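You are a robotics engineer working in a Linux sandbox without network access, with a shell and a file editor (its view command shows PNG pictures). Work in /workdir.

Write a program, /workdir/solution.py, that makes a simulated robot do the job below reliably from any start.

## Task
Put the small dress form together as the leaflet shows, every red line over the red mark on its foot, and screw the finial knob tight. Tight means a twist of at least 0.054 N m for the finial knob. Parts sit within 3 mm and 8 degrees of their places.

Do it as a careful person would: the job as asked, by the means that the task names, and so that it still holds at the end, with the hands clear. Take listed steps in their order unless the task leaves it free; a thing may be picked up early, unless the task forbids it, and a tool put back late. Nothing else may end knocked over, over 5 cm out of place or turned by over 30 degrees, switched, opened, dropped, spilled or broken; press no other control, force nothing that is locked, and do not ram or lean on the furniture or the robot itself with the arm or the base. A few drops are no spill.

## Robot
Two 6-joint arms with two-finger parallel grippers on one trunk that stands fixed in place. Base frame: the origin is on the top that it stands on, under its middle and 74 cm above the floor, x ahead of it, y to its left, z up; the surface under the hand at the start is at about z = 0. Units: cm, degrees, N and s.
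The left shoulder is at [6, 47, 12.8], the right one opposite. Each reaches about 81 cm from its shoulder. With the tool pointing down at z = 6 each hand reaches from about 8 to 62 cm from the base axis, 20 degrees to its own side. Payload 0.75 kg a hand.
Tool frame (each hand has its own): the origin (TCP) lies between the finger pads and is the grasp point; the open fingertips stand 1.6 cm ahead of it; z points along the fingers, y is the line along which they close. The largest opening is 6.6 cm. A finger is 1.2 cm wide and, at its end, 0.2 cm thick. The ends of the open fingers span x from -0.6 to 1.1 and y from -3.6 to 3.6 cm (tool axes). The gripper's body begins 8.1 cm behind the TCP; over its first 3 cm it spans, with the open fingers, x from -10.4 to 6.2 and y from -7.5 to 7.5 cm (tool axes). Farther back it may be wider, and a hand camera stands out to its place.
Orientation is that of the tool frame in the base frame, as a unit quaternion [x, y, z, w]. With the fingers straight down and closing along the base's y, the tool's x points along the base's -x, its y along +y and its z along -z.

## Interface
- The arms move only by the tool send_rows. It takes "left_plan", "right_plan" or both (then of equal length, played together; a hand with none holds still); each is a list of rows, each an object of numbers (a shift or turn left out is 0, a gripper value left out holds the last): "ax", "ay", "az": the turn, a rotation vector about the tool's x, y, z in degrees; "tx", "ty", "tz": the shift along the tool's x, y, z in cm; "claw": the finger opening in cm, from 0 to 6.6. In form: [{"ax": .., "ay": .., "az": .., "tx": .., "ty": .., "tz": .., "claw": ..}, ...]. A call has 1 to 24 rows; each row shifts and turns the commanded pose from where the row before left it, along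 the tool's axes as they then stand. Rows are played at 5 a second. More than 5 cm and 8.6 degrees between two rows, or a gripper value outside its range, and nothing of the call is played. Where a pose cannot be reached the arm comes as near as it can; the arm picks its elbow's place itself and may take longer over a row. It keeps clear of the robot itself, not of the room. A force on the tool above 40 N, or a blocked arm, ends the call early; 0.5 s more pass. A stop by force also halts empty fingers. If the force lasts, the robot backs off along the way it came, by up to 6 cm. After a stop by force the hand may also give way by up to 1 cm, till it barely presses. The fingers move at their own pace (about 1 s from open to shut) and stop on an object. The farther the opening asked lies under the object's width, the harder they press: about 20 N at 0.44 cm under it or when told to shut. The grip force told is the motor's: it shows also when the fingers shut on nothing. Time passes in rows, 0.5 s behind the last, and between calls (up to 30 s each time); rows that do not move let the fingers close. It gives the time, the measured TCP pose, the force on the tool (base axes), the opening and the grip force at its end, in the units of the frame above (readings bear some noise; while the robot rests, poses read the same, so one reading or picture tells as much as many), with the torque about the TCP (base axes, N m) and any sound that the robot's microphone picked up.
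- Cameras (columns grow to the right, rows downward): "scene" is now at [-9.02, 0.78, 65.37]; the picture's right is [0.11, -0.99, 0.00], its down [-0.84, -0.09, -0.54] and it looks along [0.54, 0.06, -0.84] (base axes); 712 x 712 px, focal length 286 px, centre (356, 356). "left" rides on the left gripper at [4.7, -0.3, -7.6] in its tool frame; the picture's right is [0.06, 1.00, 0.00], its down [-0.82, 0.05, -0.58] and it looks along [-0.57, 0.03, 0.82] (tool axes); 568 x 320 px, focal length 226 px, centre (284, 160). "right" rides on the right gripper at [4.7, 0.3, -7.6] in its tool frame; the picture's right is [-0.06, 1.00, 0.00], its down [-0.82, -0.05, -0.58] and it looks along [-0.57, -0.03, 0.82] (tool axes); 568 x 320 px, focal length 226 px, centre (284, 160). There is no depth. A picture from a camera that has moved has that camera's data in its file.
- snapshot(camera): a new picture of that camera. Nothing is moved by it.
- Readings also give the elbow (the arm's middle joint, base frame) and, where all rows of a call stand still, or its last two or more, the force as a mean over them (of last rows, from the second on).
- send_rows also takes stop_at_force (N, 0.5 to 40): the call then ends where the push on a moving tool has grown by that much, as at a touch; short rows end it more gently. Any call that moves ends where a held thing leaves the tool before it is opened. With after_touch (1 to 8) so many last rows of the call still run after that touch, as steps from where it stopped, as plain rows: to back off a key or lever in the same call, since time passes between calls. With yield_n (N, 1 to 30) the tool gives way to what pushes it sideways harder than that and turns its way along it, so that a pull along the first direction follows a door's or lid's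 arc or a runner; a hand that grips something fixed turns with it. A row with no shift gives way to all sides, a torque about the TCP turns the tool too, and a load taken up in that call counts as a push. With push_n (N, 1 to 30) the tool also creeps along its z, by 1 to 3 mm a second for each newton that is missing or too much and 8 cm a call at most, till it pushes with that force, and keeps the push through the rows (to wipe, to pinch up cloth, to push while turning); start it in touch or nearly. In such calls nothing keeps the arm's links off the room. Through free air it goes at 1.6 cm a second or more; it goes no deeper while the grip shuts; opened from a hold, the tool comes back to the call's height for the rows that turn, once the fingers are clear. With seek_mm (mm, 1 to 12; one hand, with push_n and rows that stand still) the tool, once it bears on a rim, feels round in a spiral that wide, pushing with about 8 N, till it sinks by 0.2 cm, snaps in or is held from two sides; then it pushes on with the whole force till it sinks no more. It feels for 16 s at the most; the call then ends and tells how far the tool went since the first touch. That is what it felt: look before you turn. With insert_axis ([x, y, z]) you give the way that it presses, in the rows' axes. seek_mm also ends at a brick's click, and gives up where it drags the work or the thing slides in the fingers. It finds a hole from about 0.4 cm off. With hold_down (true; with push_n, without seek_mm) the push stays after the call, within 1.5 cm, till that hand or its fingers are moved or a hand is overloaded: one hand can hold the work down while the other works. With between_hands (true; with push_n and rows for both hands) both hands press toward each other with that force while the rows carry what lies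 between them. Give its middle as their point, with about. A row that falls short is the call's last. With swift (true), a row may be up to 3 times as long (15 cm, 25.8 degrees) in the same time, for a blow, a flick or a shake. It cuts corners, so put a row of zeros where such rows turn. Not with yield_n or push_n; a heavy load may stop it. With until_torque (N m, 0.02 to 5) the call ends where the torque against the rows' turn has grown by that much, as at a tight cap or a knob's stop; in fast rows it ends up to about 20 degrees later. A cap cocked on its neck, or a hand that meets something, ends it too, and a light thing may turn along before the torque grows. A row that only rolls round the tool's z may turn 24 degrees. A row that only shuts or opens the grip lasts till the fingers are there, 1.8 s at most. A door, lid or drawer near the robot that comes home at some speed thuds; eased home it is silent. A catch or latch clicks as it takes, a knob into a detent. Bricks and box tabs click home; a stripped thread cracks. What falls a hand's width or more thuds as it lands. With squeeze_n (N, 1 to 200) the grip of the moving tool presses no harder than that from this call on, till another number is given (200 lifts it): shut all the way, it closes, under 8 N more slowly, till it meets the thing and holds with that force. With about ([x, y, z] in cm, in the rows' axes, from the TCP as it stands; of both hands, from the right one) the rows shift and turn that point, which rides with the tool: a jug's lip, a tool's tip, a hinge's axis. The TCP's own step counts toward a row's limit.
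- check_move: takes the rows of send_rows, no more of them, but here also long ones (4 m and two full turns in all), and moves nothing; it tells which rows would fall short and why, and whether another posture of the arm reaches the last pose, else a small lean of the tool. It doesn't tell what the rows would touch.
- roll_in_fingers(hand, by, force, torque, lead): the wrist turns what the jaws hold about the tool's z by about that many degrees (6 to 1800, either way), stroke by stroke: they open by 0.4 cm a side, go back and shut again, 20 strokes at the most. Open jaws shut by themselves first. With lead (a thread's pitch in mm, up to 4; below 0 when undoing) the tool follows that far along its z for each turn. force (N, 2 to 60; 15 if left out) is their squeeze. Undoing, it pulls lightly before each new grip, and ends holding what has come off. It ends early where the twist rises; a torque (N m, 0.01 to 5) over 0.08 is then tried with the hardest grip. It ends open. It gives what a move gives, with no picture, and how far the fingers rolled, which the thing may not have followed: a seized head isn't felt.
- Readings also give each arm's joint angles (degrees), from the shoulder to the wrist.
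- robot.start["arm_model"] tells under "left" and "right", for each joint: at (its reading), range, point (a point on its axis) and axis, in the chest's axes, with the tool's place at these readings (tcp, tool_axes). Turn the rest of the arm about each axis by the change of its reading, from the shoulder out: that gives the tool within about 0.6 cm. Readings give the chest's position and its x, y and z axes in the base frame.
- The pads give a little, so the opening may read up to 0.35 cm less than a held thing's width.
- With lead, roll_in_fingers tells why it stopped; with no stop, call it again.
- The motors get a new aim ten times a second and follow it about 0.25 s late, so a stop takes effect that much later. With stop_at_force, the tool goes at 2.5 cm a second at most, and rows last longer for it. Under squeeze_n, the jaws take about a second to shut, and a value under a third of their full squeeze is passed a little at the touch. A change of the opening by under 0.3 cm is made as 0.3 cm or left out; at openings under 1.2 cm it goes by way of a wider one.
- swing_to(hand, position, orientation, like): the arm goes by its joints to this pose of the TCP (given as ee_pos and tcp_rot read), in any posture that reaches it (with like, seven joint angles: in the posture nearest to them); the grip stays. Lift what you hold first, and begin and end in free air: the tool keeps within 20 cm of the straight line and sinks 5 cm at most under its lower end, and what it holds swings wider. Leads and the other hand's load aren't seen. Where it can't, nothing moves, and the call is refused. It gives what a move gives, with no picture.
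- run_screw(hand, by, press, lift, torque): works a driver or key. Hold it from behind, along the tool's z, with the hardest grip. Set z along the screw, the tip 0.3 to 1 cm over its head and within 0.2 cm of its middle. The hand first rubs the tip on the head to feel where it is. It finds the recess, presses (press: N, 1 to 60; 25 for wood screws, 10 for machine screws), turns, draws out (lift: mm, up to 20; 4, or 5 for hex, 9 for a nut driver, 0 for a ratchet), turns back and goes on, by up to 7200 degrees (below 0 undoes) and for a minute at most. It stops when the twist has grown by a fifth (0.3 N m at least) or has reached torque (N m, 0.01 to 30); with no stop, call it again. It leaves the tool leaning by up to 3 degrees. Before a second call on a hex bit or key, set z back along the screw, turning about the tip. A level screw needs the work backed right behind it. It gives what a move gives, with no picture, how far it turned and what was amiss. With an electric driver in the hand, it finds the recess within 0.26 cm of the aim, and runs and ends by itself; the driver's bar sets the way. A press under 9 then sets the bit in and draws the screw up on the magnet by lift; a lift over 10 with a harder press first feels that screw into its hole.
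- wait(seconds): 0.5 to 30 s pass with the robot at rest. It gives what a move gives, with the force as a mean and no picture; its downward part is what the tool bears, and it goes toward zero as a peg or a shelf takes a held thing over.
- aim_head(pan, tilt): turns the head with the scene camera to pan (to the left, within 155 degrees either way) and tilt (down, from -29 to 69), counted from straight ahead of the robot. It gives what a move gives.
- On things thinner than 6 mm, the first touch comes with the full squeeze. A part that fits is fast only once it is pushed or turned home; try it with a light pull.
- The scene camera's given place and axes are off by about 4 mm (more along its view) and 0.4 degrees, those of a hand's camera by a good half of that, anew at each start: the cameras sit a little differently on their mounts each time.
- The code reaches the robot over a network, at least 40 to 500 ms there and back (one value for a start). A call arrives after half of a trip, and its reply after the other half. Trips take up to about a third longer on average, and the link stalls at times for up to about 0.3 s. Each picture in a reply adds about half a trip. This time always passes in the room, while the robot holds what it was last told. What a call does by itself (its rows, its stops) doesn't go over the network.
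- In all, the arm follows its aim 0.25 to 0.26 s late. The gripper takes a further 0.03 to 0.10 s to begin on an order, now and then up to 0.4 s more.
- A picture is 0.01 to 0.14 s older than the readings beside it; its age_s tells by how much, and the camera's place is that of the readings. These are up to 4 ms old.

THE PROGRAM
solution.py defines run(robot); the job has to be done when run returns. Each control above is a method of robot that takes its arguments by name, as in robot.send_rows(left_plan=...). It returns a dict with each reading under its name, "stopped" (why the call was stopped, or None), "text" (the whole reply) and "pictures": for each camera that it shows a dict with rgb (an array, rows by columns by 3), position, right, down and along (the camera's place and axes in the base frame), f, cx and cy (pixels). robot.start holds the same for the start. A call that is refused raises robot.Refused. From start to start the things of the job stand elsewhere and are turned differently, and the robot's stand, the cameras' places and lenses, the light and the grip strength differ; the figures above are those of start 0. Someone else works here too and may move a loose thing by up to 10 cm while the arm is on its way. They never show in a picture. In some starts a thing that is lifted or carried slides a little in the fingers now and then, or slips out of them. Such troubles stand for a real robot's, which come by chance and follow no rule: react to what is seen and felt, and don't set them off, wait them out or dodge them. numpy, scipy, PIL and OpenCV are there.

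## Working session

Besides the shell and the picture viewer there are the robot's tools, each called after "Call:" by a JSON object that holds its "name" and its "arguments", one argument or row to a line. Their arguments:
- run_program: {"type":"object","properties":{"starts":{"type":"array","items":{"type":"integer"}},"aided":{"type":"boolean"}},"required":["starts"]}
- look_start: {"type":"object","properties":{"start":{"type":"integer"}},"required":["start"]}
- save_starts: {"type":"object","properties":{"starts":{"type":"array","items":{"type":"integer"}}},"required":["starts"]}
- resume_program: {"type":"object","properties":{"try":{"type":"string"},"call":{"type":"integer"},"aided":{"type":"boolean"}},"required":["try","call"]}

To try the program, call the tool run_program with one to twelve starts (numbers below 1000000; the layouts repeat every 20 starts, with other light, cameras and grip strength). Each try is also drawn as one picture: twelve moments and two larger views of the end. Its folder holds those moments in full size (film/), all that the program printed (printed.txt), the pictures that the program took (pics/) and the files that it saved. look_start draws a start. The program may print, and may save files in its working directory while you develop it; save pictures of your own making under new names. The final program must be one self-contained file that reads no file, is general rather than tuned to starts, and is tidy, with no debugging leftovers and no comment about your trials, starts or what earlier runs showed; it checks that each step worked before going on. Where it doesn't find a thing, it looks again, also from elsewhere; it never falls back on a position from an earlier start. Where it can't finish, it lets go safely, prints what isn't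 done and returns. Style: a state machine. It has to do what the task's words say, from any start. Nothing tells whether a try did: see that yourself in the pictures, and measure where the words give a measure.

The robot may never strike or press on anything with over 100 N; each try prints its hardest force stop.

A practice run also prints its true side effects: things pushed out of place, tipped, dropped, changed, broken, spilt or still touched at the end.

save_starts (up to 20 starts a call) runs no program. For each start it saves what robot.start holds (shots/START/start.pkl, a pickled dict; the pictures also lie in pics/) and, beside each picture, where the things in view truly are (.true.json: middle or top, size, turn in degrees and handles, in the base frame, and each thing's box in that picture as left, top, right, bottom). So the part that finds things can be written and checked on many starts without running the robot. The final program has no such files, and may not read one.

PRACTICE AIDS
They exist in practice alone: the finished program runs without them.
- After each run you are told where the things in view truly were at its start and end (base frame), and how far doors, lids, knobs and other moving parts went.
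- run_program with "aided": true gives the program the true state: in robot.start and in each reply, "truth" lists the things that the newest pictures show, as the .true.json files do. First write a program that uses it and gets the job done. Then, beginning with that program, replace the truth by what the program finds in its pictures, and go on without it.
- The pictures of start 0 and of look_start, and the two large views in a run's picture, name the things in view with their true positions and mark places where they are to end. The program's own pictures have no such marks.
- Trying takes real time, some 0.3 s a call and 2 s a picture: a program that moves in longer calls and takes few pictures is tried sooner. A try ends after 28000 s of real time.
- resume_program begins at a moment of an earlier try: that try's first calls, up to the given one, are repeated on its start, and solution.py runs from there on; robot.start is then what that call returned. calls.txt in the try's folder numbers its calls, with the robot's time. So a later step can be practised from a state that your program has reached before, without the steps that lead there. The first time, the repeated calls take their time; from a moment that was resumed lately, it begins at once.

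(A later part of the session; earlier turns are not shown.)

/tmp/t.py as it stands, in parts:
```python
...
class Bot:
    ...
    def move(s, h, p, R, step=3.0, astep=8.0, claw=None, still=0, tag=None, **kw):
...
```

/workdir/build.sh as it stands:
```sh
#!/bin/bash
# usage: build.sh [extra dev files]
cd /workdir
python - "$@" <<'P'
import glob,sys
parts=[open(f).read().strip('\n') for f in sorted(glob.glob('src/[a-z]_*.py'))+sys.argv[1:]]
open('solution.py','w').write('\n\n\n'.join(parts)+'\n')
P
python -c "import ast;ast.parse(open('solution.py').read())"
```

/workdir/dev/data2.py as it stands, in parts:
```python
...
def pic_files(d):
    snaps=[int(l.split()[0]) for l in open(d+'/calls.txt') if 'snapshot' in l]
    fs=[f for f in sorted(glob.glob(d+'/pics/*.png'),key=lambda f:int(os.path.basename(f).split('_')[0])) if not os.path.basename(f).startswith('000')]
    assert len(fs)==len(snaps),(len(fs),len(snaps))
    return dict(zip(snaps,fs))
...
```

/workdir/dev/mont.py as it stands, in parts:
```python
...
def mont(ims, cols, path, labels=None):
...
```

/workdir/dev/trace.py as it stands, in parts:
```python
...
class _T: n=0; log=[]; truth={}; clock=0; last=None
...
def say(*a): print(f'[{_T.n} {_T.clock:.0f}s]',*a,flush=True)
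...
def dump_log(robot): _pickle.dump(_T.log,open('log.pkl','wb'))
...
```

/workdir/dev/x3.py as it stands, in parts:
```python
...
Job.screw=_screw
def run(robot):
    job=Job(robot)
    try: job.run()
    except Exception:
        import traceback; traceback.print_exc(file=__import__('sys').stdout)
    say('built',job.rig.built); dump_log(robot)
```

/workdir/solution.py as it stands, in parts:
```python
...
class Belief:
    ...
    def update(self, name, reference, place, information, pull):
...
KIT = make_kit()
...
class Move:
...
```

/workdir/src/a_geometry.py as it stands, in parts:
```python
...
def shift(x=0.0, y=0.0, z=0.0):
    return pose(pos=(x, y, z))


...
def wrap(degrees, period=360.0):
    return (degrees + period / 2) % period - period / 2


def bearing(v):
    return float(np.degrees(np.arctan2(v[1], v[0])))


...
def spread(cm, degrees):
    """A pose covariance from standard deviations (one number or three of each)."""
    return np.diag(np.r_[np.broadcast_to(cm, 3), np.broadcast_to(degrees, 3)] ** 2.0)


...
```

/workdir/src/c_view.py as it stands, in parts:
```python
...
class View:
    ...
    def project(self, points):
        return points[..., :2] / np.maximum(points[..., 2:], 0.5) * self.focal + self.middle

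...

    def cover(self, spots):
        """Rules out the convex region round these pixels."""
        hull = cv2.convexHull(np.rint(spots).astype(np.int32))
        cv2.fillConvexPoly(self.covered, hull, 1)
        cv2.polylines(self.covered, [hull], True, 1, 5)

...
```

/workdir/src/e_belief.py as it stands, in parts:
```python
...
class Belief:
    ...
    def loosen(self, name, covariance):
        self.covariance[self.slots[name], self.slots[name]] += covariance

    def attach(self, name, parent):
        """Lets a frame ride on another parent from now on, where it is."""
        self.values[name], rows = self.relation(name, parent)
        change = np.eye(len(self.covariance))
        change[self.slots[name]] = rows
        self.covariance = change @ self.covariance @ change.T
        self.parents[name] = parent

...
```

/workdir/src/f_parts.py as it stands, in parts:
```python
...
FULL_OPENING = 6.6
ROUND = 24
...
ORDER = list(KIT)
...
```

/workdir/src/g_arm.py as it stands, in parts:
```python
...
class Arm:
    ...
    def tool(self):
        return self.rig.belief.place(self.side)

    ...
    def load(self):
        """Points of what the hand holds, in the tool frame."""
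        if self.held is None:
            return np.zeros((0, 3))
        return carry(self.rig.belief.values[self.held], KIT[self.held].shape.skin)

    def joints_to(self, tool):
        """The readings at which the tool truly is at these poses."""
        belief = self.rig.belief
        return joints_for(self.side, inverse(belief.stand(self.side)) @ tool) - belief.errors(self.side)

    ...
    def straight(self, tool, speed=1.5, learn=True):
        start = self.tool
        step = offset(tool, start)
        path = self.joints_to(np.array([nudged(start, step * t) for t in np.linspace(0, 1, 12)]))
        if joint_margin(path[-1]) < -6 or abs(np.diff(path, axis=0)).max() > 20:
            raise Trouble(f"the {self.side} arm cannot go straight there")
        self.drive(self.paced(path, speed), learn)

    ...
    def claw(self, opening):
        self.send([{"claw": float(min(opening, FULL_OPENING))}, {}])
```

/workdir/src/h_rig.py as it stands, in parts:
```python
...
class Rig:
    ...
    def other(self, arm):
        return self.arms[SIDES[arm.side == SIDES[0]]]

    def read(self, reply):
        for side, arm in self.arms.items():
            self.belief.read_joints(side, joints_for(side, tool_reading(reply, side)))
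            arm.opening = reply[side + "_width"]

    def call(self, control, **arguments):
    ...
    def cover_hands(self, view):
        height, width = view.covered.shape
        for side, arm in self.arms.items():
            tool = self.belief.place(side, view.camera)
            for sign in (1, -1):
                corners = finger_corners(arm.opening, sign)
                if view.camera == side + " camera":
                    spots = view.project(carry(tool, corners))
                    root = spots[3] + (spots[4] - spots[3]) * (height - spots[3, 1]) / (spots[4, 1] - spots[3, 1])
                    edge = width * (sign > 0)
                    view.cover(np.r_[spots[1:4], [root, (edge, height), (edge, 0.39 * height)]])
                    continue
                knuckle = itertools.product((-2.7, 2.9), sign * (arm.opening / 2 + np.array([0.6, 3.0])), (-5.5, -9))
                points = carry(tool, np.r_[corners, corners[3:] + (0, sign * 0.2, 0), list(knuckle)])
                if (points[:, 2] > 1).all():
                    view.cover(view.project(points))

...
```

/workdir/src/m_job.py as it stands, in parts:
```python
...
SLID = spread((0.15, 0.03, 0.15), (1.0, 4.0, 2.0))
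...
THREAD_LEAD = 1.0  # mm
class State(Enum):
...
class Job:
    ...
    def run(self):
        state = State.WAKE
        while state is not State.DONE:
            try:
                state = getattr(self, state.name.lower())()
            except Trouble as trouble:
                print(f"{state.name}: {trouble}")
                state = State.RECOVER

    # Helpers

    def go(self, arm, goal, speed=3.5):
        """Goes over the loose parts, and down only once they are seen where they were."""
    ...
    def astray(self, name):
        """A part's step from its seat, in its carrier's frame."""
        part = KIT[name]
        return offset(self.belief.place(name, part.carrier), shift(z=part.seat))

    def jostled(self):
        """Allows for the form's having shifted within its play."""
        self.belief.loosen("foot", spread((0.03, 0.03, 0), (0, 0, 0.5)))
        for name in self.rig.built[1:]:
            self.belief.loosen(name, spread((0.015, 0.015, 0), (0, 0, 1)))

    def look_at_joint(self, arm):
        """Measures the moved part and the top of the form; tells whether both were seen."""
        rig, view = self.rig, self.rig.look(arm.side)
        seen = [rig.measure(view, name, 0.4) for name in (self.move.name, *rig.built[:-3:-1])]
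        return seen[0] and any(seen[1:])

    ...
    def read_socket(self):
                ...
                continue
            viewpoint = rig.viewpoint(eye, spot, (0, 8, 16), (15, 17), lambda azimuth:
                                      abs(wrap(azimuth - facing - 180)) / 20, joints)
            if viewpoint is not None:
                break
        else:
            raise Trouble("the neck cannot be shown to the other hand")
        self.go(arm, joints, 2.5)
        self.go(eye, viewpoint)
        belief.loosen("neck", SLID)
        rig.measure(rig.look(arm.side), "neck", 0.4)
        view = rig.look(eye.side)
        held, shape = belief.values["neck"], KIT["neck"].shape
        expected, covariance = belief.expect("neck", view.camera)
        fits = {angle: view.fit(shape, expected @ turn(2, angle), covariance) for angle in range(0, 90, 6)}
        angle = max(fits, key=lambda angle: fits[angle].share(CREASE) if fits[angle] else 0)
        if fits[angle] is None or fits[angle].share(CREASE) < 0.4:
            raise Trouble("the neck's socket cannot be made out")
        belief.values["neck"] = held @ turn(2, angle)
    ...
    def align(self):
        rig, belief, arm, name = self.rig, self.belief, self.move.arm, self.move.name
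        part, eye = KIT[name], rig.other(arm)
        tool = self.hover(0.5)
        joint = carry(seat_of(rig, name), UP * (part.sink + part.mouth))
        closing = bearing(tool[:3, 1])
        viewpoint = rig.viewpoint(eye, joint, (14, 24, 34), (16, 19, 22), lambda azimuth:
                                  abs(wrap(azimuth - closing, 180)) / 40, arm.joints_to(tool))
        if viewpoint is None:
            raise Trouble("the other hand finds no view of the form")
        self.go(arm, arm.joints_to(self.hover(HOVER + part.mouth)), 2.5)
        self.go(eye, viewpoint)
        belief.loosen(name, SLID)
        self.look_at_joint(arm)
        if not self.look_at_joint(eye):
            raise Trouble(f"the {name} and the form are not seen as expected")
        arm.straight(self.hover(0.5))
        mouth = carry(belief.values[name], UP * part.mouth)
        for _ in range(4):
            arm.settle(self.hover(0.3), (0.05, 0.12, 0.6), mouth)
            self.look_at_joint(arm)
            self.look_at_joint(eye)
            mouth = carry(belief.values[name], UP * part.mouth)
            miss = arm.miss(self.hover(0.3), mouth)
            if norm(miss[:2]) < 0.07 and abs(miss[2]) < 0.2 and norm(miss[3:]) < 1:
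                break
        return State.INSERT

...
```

View /workdir/runs/011_start6/film.png

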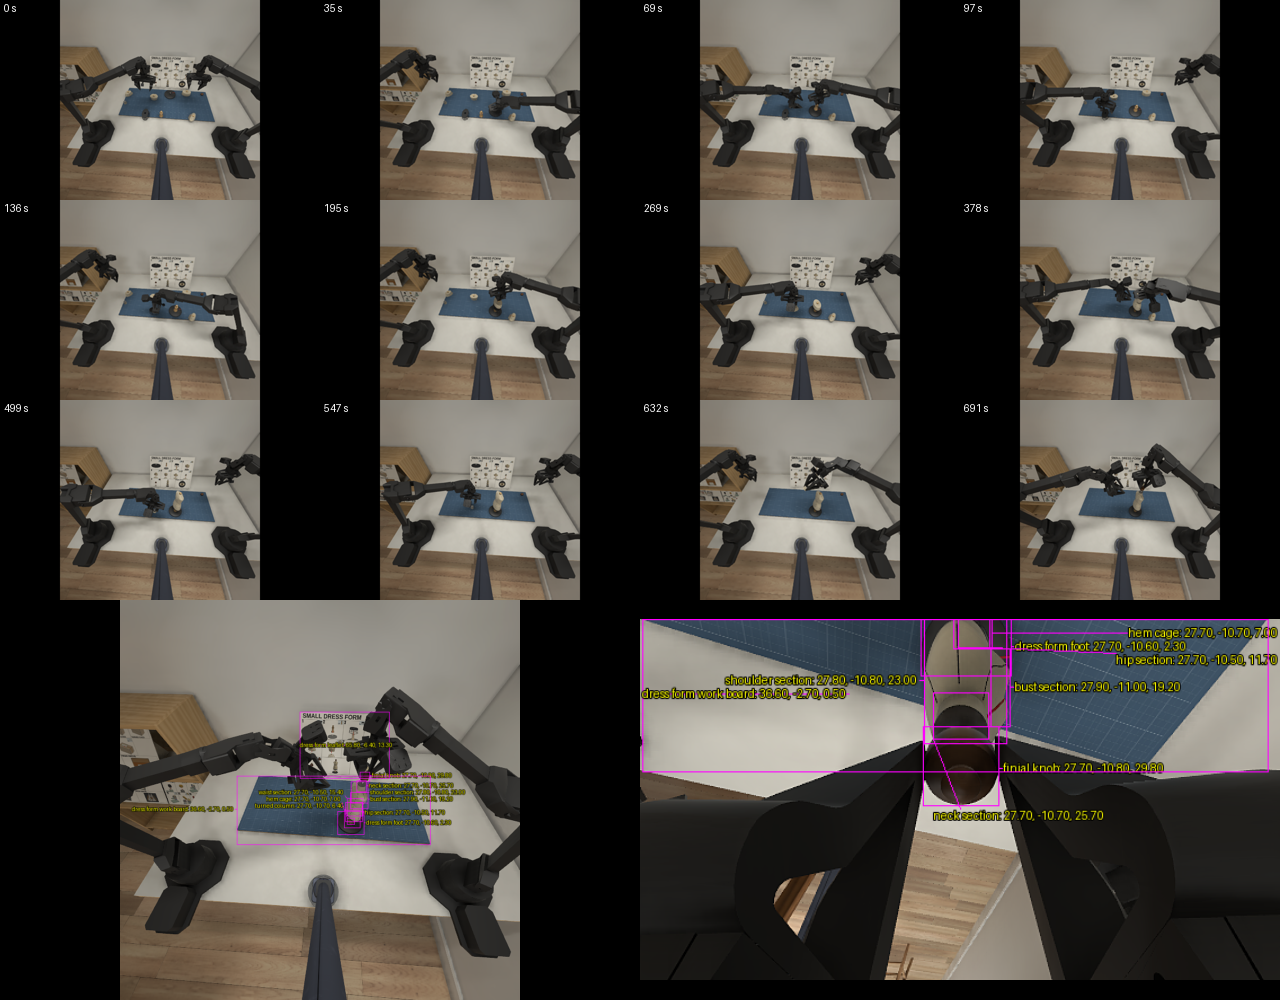

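```bash
cd /workdir; grep -E '^\[|^[A-Z]' runs/011_start6/printed.txt | cut -c1-215; echo; grep -E '^\[|^[A-Z]' runs/011_start0/printed.txt | grep -E 'ALIGN|INSERT|RELEASE|READ' | head -24 | cut -c1-215
```

```text
[2 1s] fingers True
[5 2s] fingers True
[10 10s] CHOOSE -> REACH foot right fits=False from [46.05 -6.27] tilt 0 to [ 26.58 -10.22] tilt 0 hand tilt 15/15 cpu 0.1
[15 18s] REACH -> GRASP  cpu 0.1
[20 24s] GRASP -> SLIDE foot w=1.18 inhand [-0.02 -0.   -0.04] cpu 0.1
[26 38s] SLIDE -> CHOOSE  cpu 0.1
[26 38s] CHOOSE -> REACH column right fits=True from [22.39  1.38] tilt 0 to [ 27.56 -10.52] tilt 0 hand tilt 0/0 cpu 0.1
[30 46s] REACH -> GRASP  cpu 0.1
[36 52s] GRASP -> ALIGN column w=1.07 inhand [ 0.05 -0.   -0.  ] cpu 0.1
[53 77s] ALIGN -> INSERT column astray [-0.06  0.01  1.51 -0.29  0.01  0.08] sd [0.02 0.02 0.02 0.2  0.18 0.8 ] F=None true [27.7, -10.7, 7.9] yaw -71.0 tilt 0 cpu 0.5
[57 81s] INSERT -> RELEASE column astray [-0.07  0.02  0.05  0.71  0.21 -0.01] sd [0.04 0.09 0.03 0.64 0.4  2.1 ] F=None true [27.7, -10.7, 6.5] yaw -71.0 tilt 0 cpu 0.1
[61 84s] RELEASE -> CHOOSE column astray [-0.01 -0.02  0.01  0.06  0.02  0.05] sd [0.01 0.02 0.01 0.15 0.14 0.82] F=None true [27.7, -10.7, 6.4] yaw -71.0 tilt 0 cpu 0.2
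[61 84s] CHOOSE -> REACH hem cage left fits=False from [22.12 14.43] tilt 0 to [25.6   7.46] tilt 0 hand tilt 0/0 cpu 0.1
[67 99s] REACH -> GRASP  cpu 0.1
[73 106s] GRASP -> SET_DOWN hem cage w=5.04 inhand [ 0.07  0.02 -0.06] cpu 0.1
[83 123s] SET_DOWN -> CHOOSE  cpu 0.2
[83 123s] CHOOSE -> REACH hem cage right fits=True from [25.58  7.52] tilt 0 to [ 27.5 -10.5] tilt 0 hand tilt 15/15 cpu 0.0
[87 134s] REACH -> GRASP  cpu 0.1
[94 142s] GRASP -> ALIGN hem cage w=5.04 inhand [-0.11 -0.01 -0.12] cpu 0.1
[103 158s] ALIGN -> INSERT hem cage astray [ 0.    0.03  2.51  0.04  0.2  -0.  ] sd [0.02 0.02 0.02 0.19 0.17 0.64] F=None true [27.7, -10.6, 9.5] yaw -161.0 tilt 0 cpu 0.5
[107 163s] INSERT -> RELEASE hem cage astray [ 0.01 -0.04  0.06 -0.77  0.35 -0.04] sd [0.04 0.08 0.04 0.29 0.26 1.28] F=None true [27.7, -10.7, 7.1] yaw -161.0 tilt 0 cpu 0.1
[111 166s] RELEASE -> CHOOSE hem cage astray [ 0.01 -0.03 -0.   -0.3  -0.11  0.36] sd [0.01 0.02 0.01 0.15 0.14 0.67] F=None true [27.7, -10.7, 7.0] yaw -161.0 tilt 0 cpu 0.2
[111 166s] CHOOSE -> REACH hip right fits=True from [ 47.19 -22.14] tilt 0 to [ 27.51 -10.53] tilt 0 hand tilt 0/0 cpu 0.0
[115 179s] REACH -> GRASP  cpu 0.1
[122 187s] GRASP -> ALIGN hip w=1.09 inhand [-0.04  0.02  0.05] cpu 0.1
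[136 207s] ALIGN -> INSERT hip astray [-0.06  0.01  1.48 -0.18  0.05 -0.13] sd [0.02 0.03 0.02 0.23 0.16 0.64] F=None true [27.6, -10.6, 13.2] yaw 19.0 tilt 1 cpu 0.6
[140 212s] INSERT -> ALIGN hip astray [ 0.01 -0.04  1.85  0.06  0.06  0.06] sd [0.08 0.11 0.05 0.39 0.33 1.05] F=[0.6, 0.8, -3.8] true [27.7, -10.6, 13.6] yaw 19.0 tilt 0 cpu 0.1
[168 230s] ALIGN -> INSERT hip astray [-0.02  0.    1.47 -0.17  0.1   1.01] sd [0.02 0.03 0.02 0.16 0.11 0.76] F=None true [27.6, -10.6, 13.2] yaw 19.0 tilt 1 cpu 1.0
[172 235s] INSERT -> RELEASE hip astray [ 0.03  0.09  0.    0.06 -0.29  0.6 ] sd [0.03 0.09 0.03 0.33 0.27 1.13] F=None true [27.7, -10.5, 11.7] yaw 19.0 tilt 0 cpu 0.1
[176 239s] RELEASE -> CHOOSE hip astray [ 0.03  0.02 -0.02  0.06  0.06  0.61] sd [0.02 0.02 0.01 0.16 0.14 1.08] F=None true [27.7, -10.5, 11.7] yaw 19.0 tilt 0 cpu 0.2
[176 239s] CHOOSE -> REACH waist left fits=False from [43.95 34.84] tilt 0 to [25.2  7.6] tilt 0 hand tilt 0/0 cpu 0.1
[180 249s] REACH -> GRASP  cpu 0.1
[187 257s] GRASP -> SET_DOWN waist w=1.09 inhand [-0.03 -0.01 -0.07] cpu 0.1
[198 278s] SET_DOWN -> CHOOSE  cpu 0.2
[198 278s] CHOOSE -> REACH waist right fits=True from [25.13  7.73] tilt 0 to [ 27.55 -10.47] tilt 0 hand tilt 15/15 cpu 0.0
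[203 293s] REACH -> GRASP  cpu 0.1
[212 303s] GRASP -> ALIGN waist w=1.07 inhand [-0.11  0.01  0.01] cpu 0.2
[226 322s] ALIGN -> INSERT waist astray [-0.06  0.02  1.42 -0.24 -0.11  0.19] sd [0.02 0.02 0.02 0.2  0.19 0.25] F=None true [27.6, -10.5, 16.8] yaw 19.0 tilt 1 cpu 0.6
[230 327s] INSERT -> RELEASE waist astray [ 0.05  0.1   0.32  0.13 -0.57  0.31] sd [0.04 0.09 0.03 0.42 0.38 0.86] F=None true [27.7, -10.5, 15.7] yaw 19.0 tilt 1 cpu 0.1
[234 330s] RELEASE -> CHOOSE waist astray [ 0.01  0.01 -0.01 -0.    0.04 -0.14] sd [0.02 0.02 0.01 0.15 0.15 0.42] F=None true [27.7, -10.5, 15.4] yaw 19.0 tilt 0 cpu 0.2
[234 330s] CHOOSE -> REACH bust right fits=True from [40.29  9.02] tilt 0 to [ 27.59 -10.45] tilt 0 hand tilt 30/30 cpu 0.0
[238 342s] REACH -> GRASP  cpu 0.1
[246 350s] GRASP -> ALIGN bust w=1.09 inhand [0.2  0.   0.08] cpu 0.1
[276 386s] ALIGN -> INSERT bust astray [-0.11 -0.18  1.43 -0.37  0.    0.59] sd [0.02 0.03 0.02 0.2  0.14 0.19] F=None true [27.8, -11.1, 20.6] yaw 19.0 tilt 0 cpu 1.2
[280 391s] INSERT -> RELEASE bust astray [ 0.06  0.16  0.1  -0.29 -0.17  0.81] sd [0.04 0.08 0.03 0.31 0.33 0.57] F=None true [27.9, -10.9, 19.3] yaw 19.0 tilt 0 cpu 0.1
[284 394s] RELEASE -> CHOOSE bust astray [ 0.01 -0.01  0.   -0.11  0.09  0.19] sd [0.02 0.02 0.01 0.15 0.15 0.39] F=None true [27.9, -10.9, 19.2] yaw 19.0 tilt 0 cpu 0.2
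[284 394s] CHOOSE -> REACH shoulder right fits=True from [ 22.05 -23.97] tilt 0 to [ 27.61 -10.49] tilt 0 hand tilt 0/0 cpu 0.0
[289 409s] REACH -> GRASP  cpu 0.1
[297 418s] GRASP -> ALIGN shoulder w=1.07 inhand [ 0.01 -0.02 -0.07] cpu 0.1
[330 455s] ALIGN -> INSERT shoulder astray [ 0.   -0.14  1.39 -0.43  0.08 -0.  ] sd [0.02 0.03 0.02 0.16 0.14 0.19] F=None true [27.9, -10.9, 24.4] yaw 19.0 tilt 0 cpu 1.5
[334 459s] INSERT -> RELEASE shoulder astray [-0.08  0.07  0.12 -1.2   0.75  0.23] sd [0.04 0.1  0.03 0.65 0.56 1.22] F=None true [27.9, -11.0, 23.1] yaw 19.0 tilt 0 cpu 0.1
[338 463s] RELEASE -> CHOOSE shoulder astray [-0.01 -0.01  0.01 -0.15 -0.01 -0.02] sd [0.01 0.02 0.01 0.15 0.15 0.4 ] F=None true [27.8, -10.8, 23.0] yaw 19.0 tilt 0 cpu 0.2
[338 463s] CHOOSE -> REACH neck left fits=False from [33.51 35.32] tilt 0 to [22.58  6.43] tilt 0 hand tilt 0/0 cpu 1.1
[345 480s] REACH -> GRASP  cpu 0.1
[353 489s] GRASP -> SET_DOWN neck w=2.5 inhand [ 0.01 -0.01  0.02] cpu 0.1
[364 507s] SET_DOWN -> CHOOSE  cpu 0.2
[364 507s] CHOOSE -> REACH neck right fits=True from [22.49  6.48] tilt 0 to [ 27.61 -10.57] tilt 0 hand tilt 0/0 cpu 0.1
[371 529s] MOVED neck
REACH: moved
[371 529s] CHOOSE -> REACH neck left fits=False from [30.1  9.6] tilt 0 to [22.58  6.42] tilt 0 hand tilt 0/0 cpu 1.0
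[379 549s] REACH -> GRASP  cpu 1.2
[386 556s] GRASP -> SET_DOWN neck w=2.5 inhand [ 0.02 -0.01 -0.07] cpu 0.1
[398 580s] SET_DOWN -> CHOOSE  cpu 0.2
[398 580s] CHOOSE -> REACH neck right fits=True from [22.59  6.45] tilt 0 to [ 27.61 -10.57] tilt 0 hand tilt 0/0 cpu 0.1
[407 601s] REACH -> GRASP  cpu 1.7
[420 614s] GRASP -> READ_SOCKET neck w=2.48 inhand [ 0.08 -0.03  0.02] cpu 0.2
[427 632s] READ_SOCKET -> ALIGN  cpu 0.3
[438 648s] ALIGN -> INSERT neck astray [-0.03 -0.02  1.45 -0.44  0.09 -0.14] sd [0.02 0.02 0.03 0.23 0.22 2.6 ] F=None true [27.7, -10.7, 27.2] yaw 18.0 tilt 0 cpu 0.8
[442 653s] INSERT -> RELEASE neck astray [-0.01 -0.08 -0.05  0.59 -0.69  0.09] sd [0.06 0.11 0.05 1.5  1.37 3.31] F=None true [27.7, -10.7, 25.7] yaw 18.0 tilt 0 cpu 0.2
[446 657s] RELEASE -> CHOOSE neck astray [-0.01 -0.01 -0.01 -0.13  0.13 -0.09] sd [0.01 0.02 0.01 0.17 0.16 1.83] F=None true [27.7, -10.7, 25.7] yaw 18.0 tilt 0 cpu 0.3
[446 657s] CHOOSE -> REACH knob right fits=True from [ 47.66 -38.1 ] tilt 0 to [ 27.57 -10.61] tilt 0 hand tilt 0/0 cpu 0.1
[452 670s] REACH -> GRASP  cpu 0.3
[458 677s] GRASP -> ALIGN knob w=2.58 inhand [-0.04 -0.01 -0.08] cpu 0.1
ALIGN: the knob and the form are not seen as expected
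[464 691s] built ['foot', 'column', 'hem cage', 'hip', 'waist', 'bust', 'shoulder', 'neck']

[38 62s] GRASP -> ALIGN column w=1.1 inhand [ 0.14  0.05 -0.01] cpu 0.1
[54 85s] ALIGN -> INSERT column astray [-0.    0.04  1.47  0.09  0.29 -0.3 ] sd [0.02 0.02 0.02 0.2  0.19 0.87] F=None true [27.4, 12.5, 7.4] yaw 161.0 tilt 1 cpu 0.5
[58 89s] INSERT -> RELEASE column astray [ 0.06 -0.16  0.08 -0.68  1.26  0.78] sd [0.04 0.09 0.03 0.69 0.39 1.77] F=None true [27.4, 12.4, 6.4] yaw 161.0 tilt 1 cpu 0.1
[62 94s] RELEASE -> CHOOSE column astray [ 0.01 -0.    0.02 -0.17  0.11  0.9 ] sd [0.01 0.02 0.01 0.15 0.14 0.79] F=None true [27.4, 12.5, 6.4] yaw 161.0 tilt 0 cpu 0.2
[77 121s] GRASP -> ALIGN hem cage w=5.08 inhand [-0.06 -0.04  0.06] cpu 0.1
[88 138s] ALIGN -> INSERT hem cage astray [ 0.01 -0.05  2.53 -0.13 -0.12 -1.64] sd [0.02 0.03 0.02 0.22 0.18 0.68] F=None true [27.3, 12.4, 9.5] yaw -20.0 tilt 0 cpu 0.5
[92 143s] INSERT -> RELEASE hem cage astray [ 0.04 -0.09  0.04  0.21  0.21 -1.75] sd [0.04 0.08 0.04 0.29 0.26 1.28] F=None true [27.4, 12.4, 7.1] yaw -20.0 tilt 0 cpu 0.1
[96 146s] RELEASE -> CHOOSE hem cage astray [ 0.01 -0.   -0.01  0.3  -0.03 -0.5 ] sd [0.01 0.02 0.01 0.15 0.15 0.68] F=None true [27.4, 12.4, 7.0] yaw -20.0 tilt 0 cpu 0.2
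[110 169s] GRASP -> ALIGN hip w=1.12 inhand [-0.05 -0.03 -0.03] cpu 0.1
[141 201s] ALIGN -> INSERT hip astray [-0.05 -0.04  1.46 -0.2   0.04 -1.05] sd [0.02 0.03 0.02 0.14 0.11 0.55] F=None true [27.4, 12.6, 13.2] yaw -20.0 tilt 0 cpu 1.2
[145 206s] INSERT -> RELEASE hip astray [-0.06 -0.04  0.06  0.02  0.01 -0.73] sd [0.03 0.1  0.03 0.31 0.26 0.98] F=None true [27.4, 12.6, 11.8] yaw -20.0 tilt 0 cpu 0.1
[149 210s] RELEASE -> CHOOSE hip astray [-0.01 -0.02 -0.03 -0.01  0.01 -0.63] sd [0.02 0.02 0.01 0.15 0.14 1.01] F=None true [27.4, 12.6, 11.7] yaw -20.0 tilt 0 cpu 0.2
[163 234s] GRASP -> ALIGN waist w=1.1 inhand [ 0.1  -0.02  0.06] cpu 0.1
[180 254s] ALIGN -> INSERT waist astray [ 0.    0.05  1.48  0.35 -0.07 -0.04] sd [0.02 0.02 0.02 0.17 0.16 0.19] F=None true [27.4, 12.6, 16.7] yaw -20.0 tilt 1 cpu 0.8
[184 258s] INSERT -> RELEASE waist astray [ 0.01 -0.07  0.04  0.35 -0.49 -0.4 ] sd [0.03 0.09 0.03 0.43 0.31 0.49] F=None true [27.3, 12.5, 15.4] yaw -20.0 tilt 1 cpu 0.1
[188 262s] RELEASE -> CHOOSE waist astray [-0.   -0.01  0.01  0.07  0.33 -0.12] sd [0.01 0.02 0.01 0.15 0.15 0.35] F=None true [27.4, 12.5, 15.4] yaw -20.0 tilt 0 cpu 0.3
[198 280s] GRASP -> ALIGN bust w=1.1 inhand [-0.05 -0.01 -0.18] cpu 0.1
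[219 310s] ALIGN -> INSERT bust astray [-0.01 -0.05  1.46  0.11 -0.39  0.17] sd [0.02 0.03 0.02 0.23 0.16 0.23] F=None true [27.2, 12.1, 20.6] yaw -20.0 tilt 0 cpu 1.3
[223 314s] INSERT -> RELEASE bust astray [-0.04 -0.05  0.06  0.17  0.13  0.08] sd [0.03 0.09 0.03 0.34 0.29 0.5 ] F=None true [27.2, 12.1, 19.3] yaw -20.0 tilt 0 cpu 0.1
[227 318s] RELEASE -> CHOOSE bust astray [-0.02 -0.01 -0.    0.1  -0.2  -0.22] sd [0.02 0.02 0.01 0.16 0.15 0.38] F=None true [27.2, 12.1, 19.2] yaw -20.0 tilt 0 cpu 0.2
[262 382s] GRASP -> ALIGN shoulder w=1.1 inhand [-0.02 -0.01  0.  ] cpu 0.1
[273 398s] ALIGN -> INSERT shoulder astray [-0.   -0.04  1.47  0.13  0.07  0.11] sd [0.02 0.03 0.02 0.22 0.2  0.24] F=None true [27.2, 12.2, 24.4] yaw -20.0 tilt 0 cpu 0.7
[277 402s] INSERT -> RELEASE shoulder astray [-0.1   0.02  0.04  0.42  0.67  0.58] sd [0.04 0.1  0.03 0.66 0.54 1.  ] F=None true [27.2, 12.3, 23.0] yaw -20.0 tilt 0 cpu 0.2
[281 406s] RELEASE -> CHOOSE shoulder astray [-0.01  0.    0.01 -0.1   0.01 -0.14] sd [0.01 0.02 0.02 0.16 0.15 0.36] F=None true [27.2, 12.3, 23.0] yaw -20.0 tilt 0 cpu 0.2
```

```bash
cd /workdir; grep -n -B8 -A3 'READ_SOCKET ->' runs/011_start0/printed.txt | cut -c1-200; grep -B5 'READ_SOCKET ->' runs/011_start6/printed.txt | cut -c1-200; cat dev/data2.py; ls runs/011_start6/pics | head -5; ls runs/011_start6/pics | wc -l; du -sh runs; df -h /workdir | tail -1
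```

```text
222-[281 406s] CHOOSE -> REACH neck left fits=True from [41.27 36.91] tilt 0 to [27.08 12.51] tilt 0 hand tilt 0/0 cpu 0.1
223-  [288] l neck n=144 share=0.86 moved=[-0.04  0.03  0.01 -0.06  0.04 -0.  ]
224-[288 422s] REACH -> GRASP  cpu 0.2
225-  [290] l neck n=170 share=0.77 moved=[-0.01 -0.    0.    0.07  0.22 -0.03]
226-  [294] l neck n=130 share=0.71 moved=[-0.03  0.04 -0.01  0.76 -0.03  0.08]
227-[294 429s] GRASP -> READ_SOCKET neck w=2.52 inhand [-0.02  0.   -0.03] cpu 0.1
228-  [299] l neck n=110 share=0.75 moved=[ 0.01  0.06  0.03 -0.46  0.54 -0.4 ]
229-  [300] r neck n=80 share=0.50 moved=[ 0.02 -0.03 -0.17 -3.45 -7.64 -7.91]
230:[301 448s] READ_SOCKET -> ALIGN  cpu 0.5
231-  [305] l neck n=131 share=0.72 moved=[-0.01  0.   -0.03  0.41  0.4   0.03]
232-  [305] l shoulder n=139 share=0.70 moved=[-0.03  0.01 -0.01 -0.03 -0.03  0.12]
233-  [305] l bust n=48 share=0.63 moved=[ 0.01 -0.02  0.01  0.01  0.   -0.07]
  [412] r neck n=165 share=0.80 moved=[ 0.   -0.    0.    0.03 -0.1   0.01]
  [420] r neck n=133 share=0.80 moved=[-0.02  0.03 -0.02 -0.14  0.03  0.  ]
[420 614s] GRASP -> READ_SOCKET neck w=2.48 inhand [ 0.08 -0.03  0.02] cpu 0.2
  [425] r neck n=122 share=0.77 moved=[ 0.02 -0.03  0.01 -0.08 -0.05 -0.01]
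  [426] l neck n=76 share=0.67 moved=[ 0.15  0.02  0.01 -3.17  8.42 -6.29]
[427 632s] READ_SOCKET -> ALIGN  cpu 0.3
exec(open('/workdir/dev/load.py').read())
def pic_files(d):
    snaps=[int(l.split()[0]) for l in open(d+'/calls.txt') if 'snapshot' in l]
    fs=[f for f in sorted(glob.glob(d+'/pics/*.png'),key=lambda f:int(os.path.basename(f).split('_')[0])) if not os.path.basename(f).startswith('000')]
    assert len(fs)==len(snaps),(len(fs),len(snaps))
    return dict(zip(snaps,fs))
def load_views(run):
    d=glob.glob(f'/workdir/runs/{run}')[0]; rec,pl=pickle.load(open(d+'/views.pkl','rb')); out=[]; fs=pic_files(d)
    for r in rec:
        p=loadpic(fs[r['n']]); v=View(p,r['gains']); v.raw=p['rgb']; v.covered=np.unpackbits(r['covered'])[:320*568].reshape(320,568); v.cam=r['cam']; v.name=r['name']; v.run=run; v.n=r['n']; v.places=pl; out.append(v)
    return out
000_left.json
000_left.png
000_right.json
000_right.png
000_scene.json
288
535M	runs
/dev/vda        252G  2.2G   79G   3% /
```

```bash
cd /workdir; cat > dev/socketview.py <<'P'
exec(open('/workdir/dev/data2.py').read())
ims=[]
for run,n in (('011_start0',300),('011_start6',426),('011_start6',464)):
    f=pic_files('/workdir/runs/'+run)[n]; im=cv2.imread(f)[::-1,::-1,::-1]
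    ims.append(cv2.resize((255*(im/255.)**.6).astype(np.uint8),(568,320)))
    o=cv2.imread(f'/workdir/runs/{run}/ov/{n:04d}.jpg')[:,:,::-1]; ims.append(o)
mont(ims,2,'/workdir/pics/a.png')
P
python dev/socketview.py
```

```text
(no output)
```

View /workdir/pics/a.png

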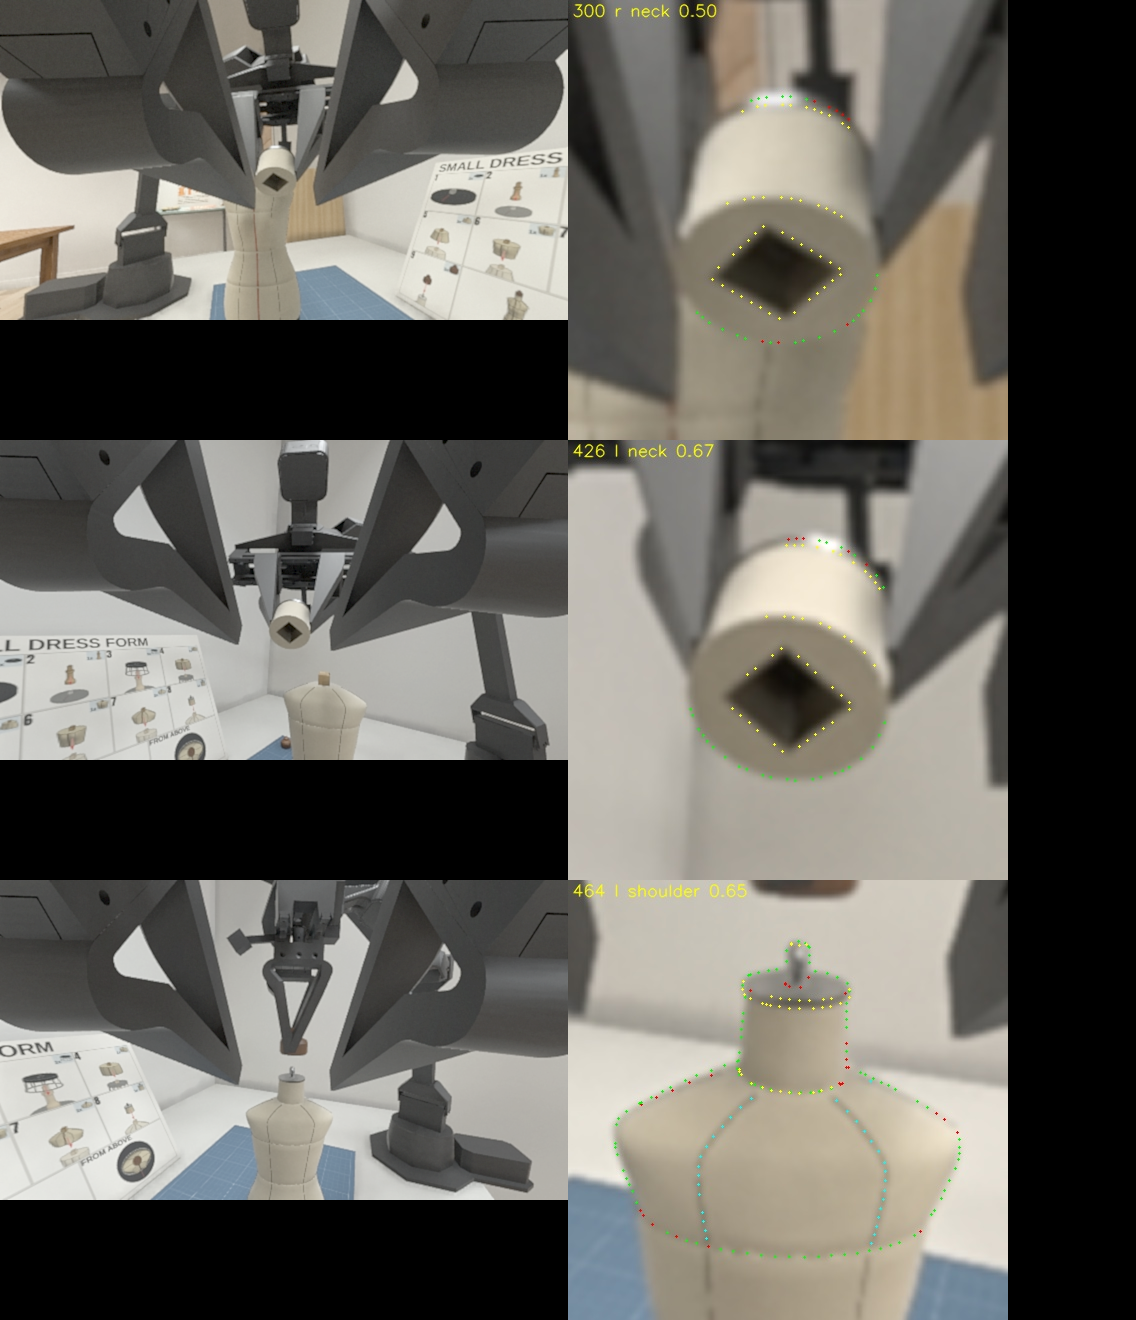

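```bash
cd /workdir; grep -E '^\[' runs/011_start0/printed.txt | grep neck | grep -E 'ALIGN|INSERT' | head -8 | cut -c1-200; grep -E '^\[' runs/011_start0/printed.txt | grep neck | grep -c 'INSERT ->'; python - <<'P'
import pickle
L=pickle.load(open('/workdir/runs/011_start6/log.pkl','rb'))
print(L[20][0],L[20][1] if len(str(L[20][1]))<300 else len(L[20][1]))
import numpy as np
for i in range(18,27): 
    c,k,r=L[i]; print(i+1,c,{a:(len(b) if isinstance(b,list) else b) for a,b in k.items()},r.get('right_ee_pos'),r.get('right_contact_force'),r.get('clock'))
print(L[-1][2]['text'][:1500])
print(L[-3][2]['text'][:1500])
P
```

```text
[310 466s] ALIGN -> INSERT neck astray [ 0.04  0.04  1.48  0.32  0.06 -0.03] sd [0.02 0.02 0.02 0.23 0.23 2.54] F=None true [27.3, 12.5, 27.2] yaw 152.0 tilt 0 cpu 0.7
[314 471s] INSERT -> ALIGN neck astray [0.   0.05 1.7  0.01 0.43 0.05] sd [0.09 0.09 0.06 1.27 1.26 3.26] F=[-3.9, 6.4, -4.2] true [27.3, 12.5, 27.4] yaw 153.0 tilt 1 cpu 0.1
[323 478s] ALIGN -> INSERT neck astray [0.02 0.04 1.47 0.33 0.26 0.76] sd [0.02 0.02 0.02 0.22 0.22 3.8 ] F=None true [27.4, 12.5, 27.2] yaw 152.0 tilt 0 cpu 0.6
[327 483s] INSERT -> ALIGN neck astray [ 0.03 -0.03  1.75  0.25  0.14  0.97] sd [0.09 0.09 0.06 1.25 1.26 4.31] F=[-3.5, 5.2, -5.1] true [27.4, 12.5, 27.4] yaw 151.0 tilt 0 cpu 0.1
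[336 490s] ALIGN -> INSERT neck astray [-0.    0.05  1.51  0.11 -0.15  1.15] sd [0.02 0.02 0.02 0.22 0.21 4.73] F=None true [27.3, 12.6, 27.2] yaw 151.0 tilt 1 cpu 0.6
[340 495s] INSERT -> ALIGN neck astray [ 0.03 -0.04  1.77  0.17 -0.13  0.61] sd [0.09 0.1  0.06 1.18 1.2  5.15] F=[-3.6, 5.0, -4.4] true [27.4, 12.4, 27.5] yaw 150.0 tilt 1 cpu 0.2
[348 501s] ALIGN -> INSERT neck astray [ 0.03  0.04  1.52  0.21 -0.16  0.82] sd [0.02 0.02 0.02 0.22 0.21 5.5 ] F=None true [27.4, 12.5, 27.2] yaw 150.0 tilt 1 cpu 0.6
[352 506s] INSERT -> ALIGN neck astray [ 0.03 -0.03  1.7   0.48 -0.13  0.96] sd [0.09 0.1  0.06 1.17 1.25 5.87] F=[-3.9, 5.7, -4.3] true [27.4, 12.4, 27.4] yaw 150.0 tilt 1 cpu 0.1
131
send_rows 1
19 send_rows {'right_plan': 1} [46.02, -5.8, 4.65] [-2.6, -2.4, 0.6] 22.5
20 send_rows {'right_plan': 2} [46.0, -5.79, 4.6] [-6.0, -6.0, 0.2] 23.7
21 send_rows {'right_plan': 24} [36.79, -8.41, 4.65] [8.3, 6.4, -3.6] 29.1
22 send_rows {'right_plan': 18} [27.5, -9.87, 4.68] [6.9, 7.0, -3.0] 33.3
23 send_rows {'right_plan': 1} [27.47, -9.89, 4.69] [-1.4, -3.0, -0.3] 34.1
24 send_rows {'right_plan': 2} [27.48, -9.87, 4.7] [-1.5, -2.0, 0.3] 35.2
25 send_rows {'right_plan': 8} [26.71, -10.17, 7.88] [0.9, 0.8, -3.4] 37.5
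26 snapshot {'camera': 'right'} None None None
27 send_rows {'right_plan': 2} [26.72, -10.14, 7.93] [0.4, 0.8, -3.1] 38.7
taken
clock: 690.7
left_ee_pos: [24.58, 0.83, 31.51]
left_tcp_rot: [0.527, 0.738, -0.265, 0.328]
left_contact_force: [-0.6, 2.8, -0.7]
left_wrist_torque: [0.11, -0.02, -0.02]
left_width: 4.09
left_finger_force: 0.0
left_joint angles: [65.3, -2.5, 0.0, 89.9, 10.2, 43.6, -10.1]
left_elbow: [8.0, 42.79, 43.01]
right_ee_pos: [28.14, -10.31, 30.32]
right_tcp_rot: [0.986, 0.168, 0.018, 0.002]
right_contact_force: [0.7, 0.6, 1.7]
right_wrist_torque: [-0.06, 0.09, 0.01]
right_width: 2.58
right_finger_force: 33.0
right_joint angles: [59.8, 16.7, 0.0, 53.0, -1.9, 109.2, -140.3]
right_elbow: [13.21, -34.6, 39.81]
left joints allow a turn about the tool's z of: [160.0, -180.0]
chest position: [0.0, -0.0, 12.8]
chest axes: [[1.0, 0.0, 0.0], [0.0, 1.0, 0.0], [0.0, 0.0, 1.0]]
head pan, tilt: [3.5, 53.8]
```

```bash
cd /workdir; cat >> dev/trace.py <<'P'
def _pack(job,state):
    rig=job.rig; d={}
    def conv(v):
        if isinstance(v,Arm): return ('arm',v.side)
        if isinstance(v,Move): return ('move',{k:conv(x) for k,x in v.__dict__.items()})
        if isinstance(v,Pinch): return ('pinch',[(n,i) for n in KIT for i,p in enumerate(KIT[n].pinches) if p is v][0])
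        if isinstance(v,State): return ('state',v.name)
        return ('raw',v)
    return dict(state=state.name,belief=rig.belief.__dict__,arms={s:{k:v for k,v in a.__dict__.items() if k!='rig'} for s,a in rig.arms.items()},
        rig={k:v for k,v in rig.__dict__.items() if k not in('robot','belief','arms')},job={k:conv(v) for k,v in job.__dict__.items() if k not in('rig','belief')},n=_T.n,truth=_T.truth)
def checkpoint(job,state):
    _os.makedirs('ck',exist_ok=True); _pickle.dump(_pack(job,state),open(f'ck/{_T.n:04d}_{state.name}.pkl','wb'))
def restore(robot,path):
    d=_pickle.load(open(path,'rb')); class_=type('R',(),{}); fake=class_(); fake.start=_pickle.load(open('/workdir/shots/0/start.pkl','rb'))
    job=Job(fake); rig=job.rig; rig.robot=robot; rig.belief.__dict__.update(d['belief']); rig.__dict__.update(d['rig'])
    for s,a in d['arms'].items(): rig.arms[s].__dict__.update(a)
    def conv(t):
        k,v=t
        if k=='arm': return rig.arms[v]
        if k=='move': return Move(**{a:conv(x) for a,x in v.items()})
        if k=='pinch': return KIT[v[0]].pinches[v[1]]
        if k=='state': return State[v]
        return v
    for k,t in d['job'].items(): setattr(job,k,conv(t))
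    _T.n=d['n']; _T.truth=d['truth']; _T.last=robot.start
    return job,State[d['state']]
MAX_CALLS=900
def _drive_states(job,state):
    n0=_T.n
    while state is not State.DONE and _T.n<n0+MAX_CALLS:
        checkpoint(job,state)
        state=job.step(state)
P
python - <<'P'
p='/workdir/src/m_job.py'; s=open(p).read()
s=s.replace('''        while state is not State.DONE:
            try:
                state = getattr(self, state.name.lower())()
            except Trouble as trouble:
                print(f"{state.name}: {trouble}")
                state = State.RECOVER
''','''        while state is not State.DONE:
            state = self.step(state)

    def step(self, state):
        try:
            return getattr(self, state.name.lower())()
        except Trouble as trouble:
            print(f"{state.name}: {trouble}")
            return State.RECOVER
''')
open(p,'w').write(s)
p='/workdir/dev/x3.py'; s=open(p).read()
s=s[:s.index('def run(robot)')]+'''RESUME=None
def run(robot):
    job,state=restore(robot,RESUME) if RESUME else (Job(robot),State.WAKE)
    try: _drive_states(job,state)
    except Exception:
        import traceback; traceback.print_exc(file=__import__('sys').stdout)
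    say('built',job.rig.built); dump_log(robot)
'''
open(p,'w').write(s)
P
cat > dev/replay.py <<'P'
# usage: replay.py RUN [solution file] [outdir]: feeds the recorded replies of a whole run to a program
import sys,os,pickle,json,glob,cv2,numpy as np
run=glob.glob('/workdir/runs/'+sys.argv[1])[0]; sol=sys.argv[2] if len(sys.argv)>2 else run+'/solution.py'; out=sys.argv[3] if len(sys.argv)>3 else '/tmp/rp'
os.makedirs(out,exist_ok=True); os.chdir(out)
def _lp(path):
    p=json.load(open(path[:-4]+'.json')); p['rgb']=cv2.imread(path)[:,:,::-1].copy(); return p
_log=pickle.load(open(run+'/log.pkl','rb'))
_fs=[f for f in sorted(glob.glob(run+'/pics/*.png'),key=lambda f:int(os.path.basename(f).split('_')[0])) if not os.path.basename(f).startswith('000')]
class Replay:
    class Refused(Exception): pass
    def __init__(s):
        s.i=s.k=0; s.off=False
        if os.path.exists(run+'/start.pkl'): s.start=pickle.load(open(run+'/start.pkl','rb'))
        else:
            n=run.split('start')[-1]; s.start=pickle.load(open(f'/workdir/shots/{n}/start.pkl','rb')); j=json.load(open(f'/workdir/shots/{n}/pics/000_scene.true.json')); s.start['truth']=j if isinstance(j,list) else j['things']
    def __getattr__(s,name):
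        def f(**kw):
            if s.i>=len(_log): raise SystemExit('end of the record')
            c,k,r=_log[s.i]; s.i+=1
            if c!=name: raise SystemExit(f'call {s.i}: {name} instead of {c}')
            if not s.off and str(k)!=str(kw): s.off=True; print('*** arguments differ from call',s.i)
            r=dict(r)
            if c=='snapshot': r['pictures']={k['camera']:_lp(_fs[s.k])}; s.k+=1
            return r
        return f
_g={'__name__':'sol'}; exec(compile(open(sol).read(),sol,'exec'),_g); _g['run'](Replay())
P
./build.sh dev/trace.py dev/x3.py; time python dev/replay.py 011_start6 /workdir/solution.py /workdir/runs/011_start6/rp 2>&1 | grep -vE '^  \[' | tail -5 | cut -c1-200; ls runs/011_start6/rp/ck | tail -5;  python dev/replay.py 011_start6 2>&1 | grep '\*\*\*'
```

```text
[446 657s] CHOOSE -> REACH knob right fits=True from [ 47.66 -38.1 ] tilt 0 to [ 27.57 -10.61] tilt 0 hand tilt 0/0 cpu 0.1
[452 670s] REACH -> GRASP  cpu 0.3
[458 677s] GRASP -> ALIGN knob w=2.58 inhand [-0.04 -0.01 -0.08] cpu 0.2
ALIGN: the knob and the form are not seen as expected
[464 691s] built ['foot', 'column', 'hem cage', 'hip', 'waist', 'bust', 'shoulder', 'neck']
0446_CHOOSE.pkl
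0446_REACH.pkl
0452_GRASP.pkl
0458_ALIGN.pkl
0464_RECOVER.pkl
*** arguments differ from call 54
real	0m20.498s
user	0m29.984s
sys	0m0.732s
```

```bash
cd /workdir; python - <<'P'
p='/workdir/src/c_view.py'; s=open(p).read()
s=s.replace('''    def cover(self, spots):
        """Rules out the convex region round these pixels."""''','''    def cover(self, spots, rim):
        """Rules out the convex region round these pixels, and a rim beyond."""''').replace('cv2.polylines(self.covered, [hull], True, 1, 5)','cv2.polylines(self.covered, [hull], True, 1, 2 * rim)')
open(p,'w').write(s)
p='/workdir/src/h_rig.py'; s=open(p).read()
s=s.replace('(edge, 0.39 * height)]])','(edge, 0.39 * height)]], 2)').replace('view.cover(view.project(points))','view.cover(view.project(points), 1)')
open(p,'w').write(s)
p='/workdir/src/m_job.py'; s=open(p).read()
s=s.replace('''        self.go(eye, viewpoint)
        belief.loosen(name, SLID)
        self.look_at_joint(arm)''','''        if eye.opening < FULL_OPENING - 0.3:
            eye.claw(FULL_OPENING)
        self.go(eye, viewpoint)
        belief.loosen(name, SLID)
        self.look_at_joint(arm)''')
s=s.replace('''        closing = bearing(tool[:3, 1])
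        viewpoint = rig.viewpoint(eye, joint, (14, 24, 34), (16, 19, 22), lambda azimuth:
                                  abs(wrap(azimuth - closing, 180)) / 40, arm.joints_to(tool))''','''        closing, past_finger = bearing(tool[:3, 1]), 40 * (move.pinch.sides == ROUND)
        viewpoint = rig.viewpoint(eye, joint, (14, 24, 34), (16, 19, 22), lambda azimuth:
                                  abs(abs(wrap(azimuth - closing, 180)) - past_finger) / 40, arm.joints_to(tool))''').replace('past_finger = bearing(tool[:3, 1]), 40 * (move.','past_finger = bearing(tool[:3, 1]), 40 * (self.move.')
open(p,'w').write(s)
P
cat > dev/x4.py <<'P'
RESUME='/workdir/runs/011_start6/rp/ck/0458_ALIGN.pkl'
TRACE_MOVES=True
def _screw(self):
    rig=self.rig; arm=self.move.arm; eye=rig.other(arm)
    say('before',arm.joints,'cmd',arm.command,_T.truth['knob'])
    for k in range(8):
        r=rig.call('roll_in_fingers',hand=arm.side,by=360,force=15,torque=0.06,lead=THREAD_LEAD)
        print(r['text'][-900:] if k==0 else '')
        if arm.held: self.belief.attach('knob','neck')
        self.belief.loosen('knob',spread((.05,.05,.3),2)); self.jostled(); arm.held=None
        self.look_at_joint(eye); say('knob',self.astray('knob'),arm.joints,arm.tool[:3,3],arm.opening,r[arm.side+'_wrist_torque'],r[arm.side+'_contact_force'],[(n,_T.truth[n]['yaw']) for n in ORDER if n in _T.truth],_T.truth['knob']['centre'])
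        if 'twist' in r['text'] or 'tight' in r['text']: break
    arm.command=None; arm.straight(shift(z=3.5)@arm.tool); self.look_at_joint(eye); self.look_at_joint(arm)
    return State.DONE
Job.screw=_screw
MAX_CALLS=80
P
./build.sh dev/trace.py dev/x3.py dev/x4.py
```

```text
(no output)
```

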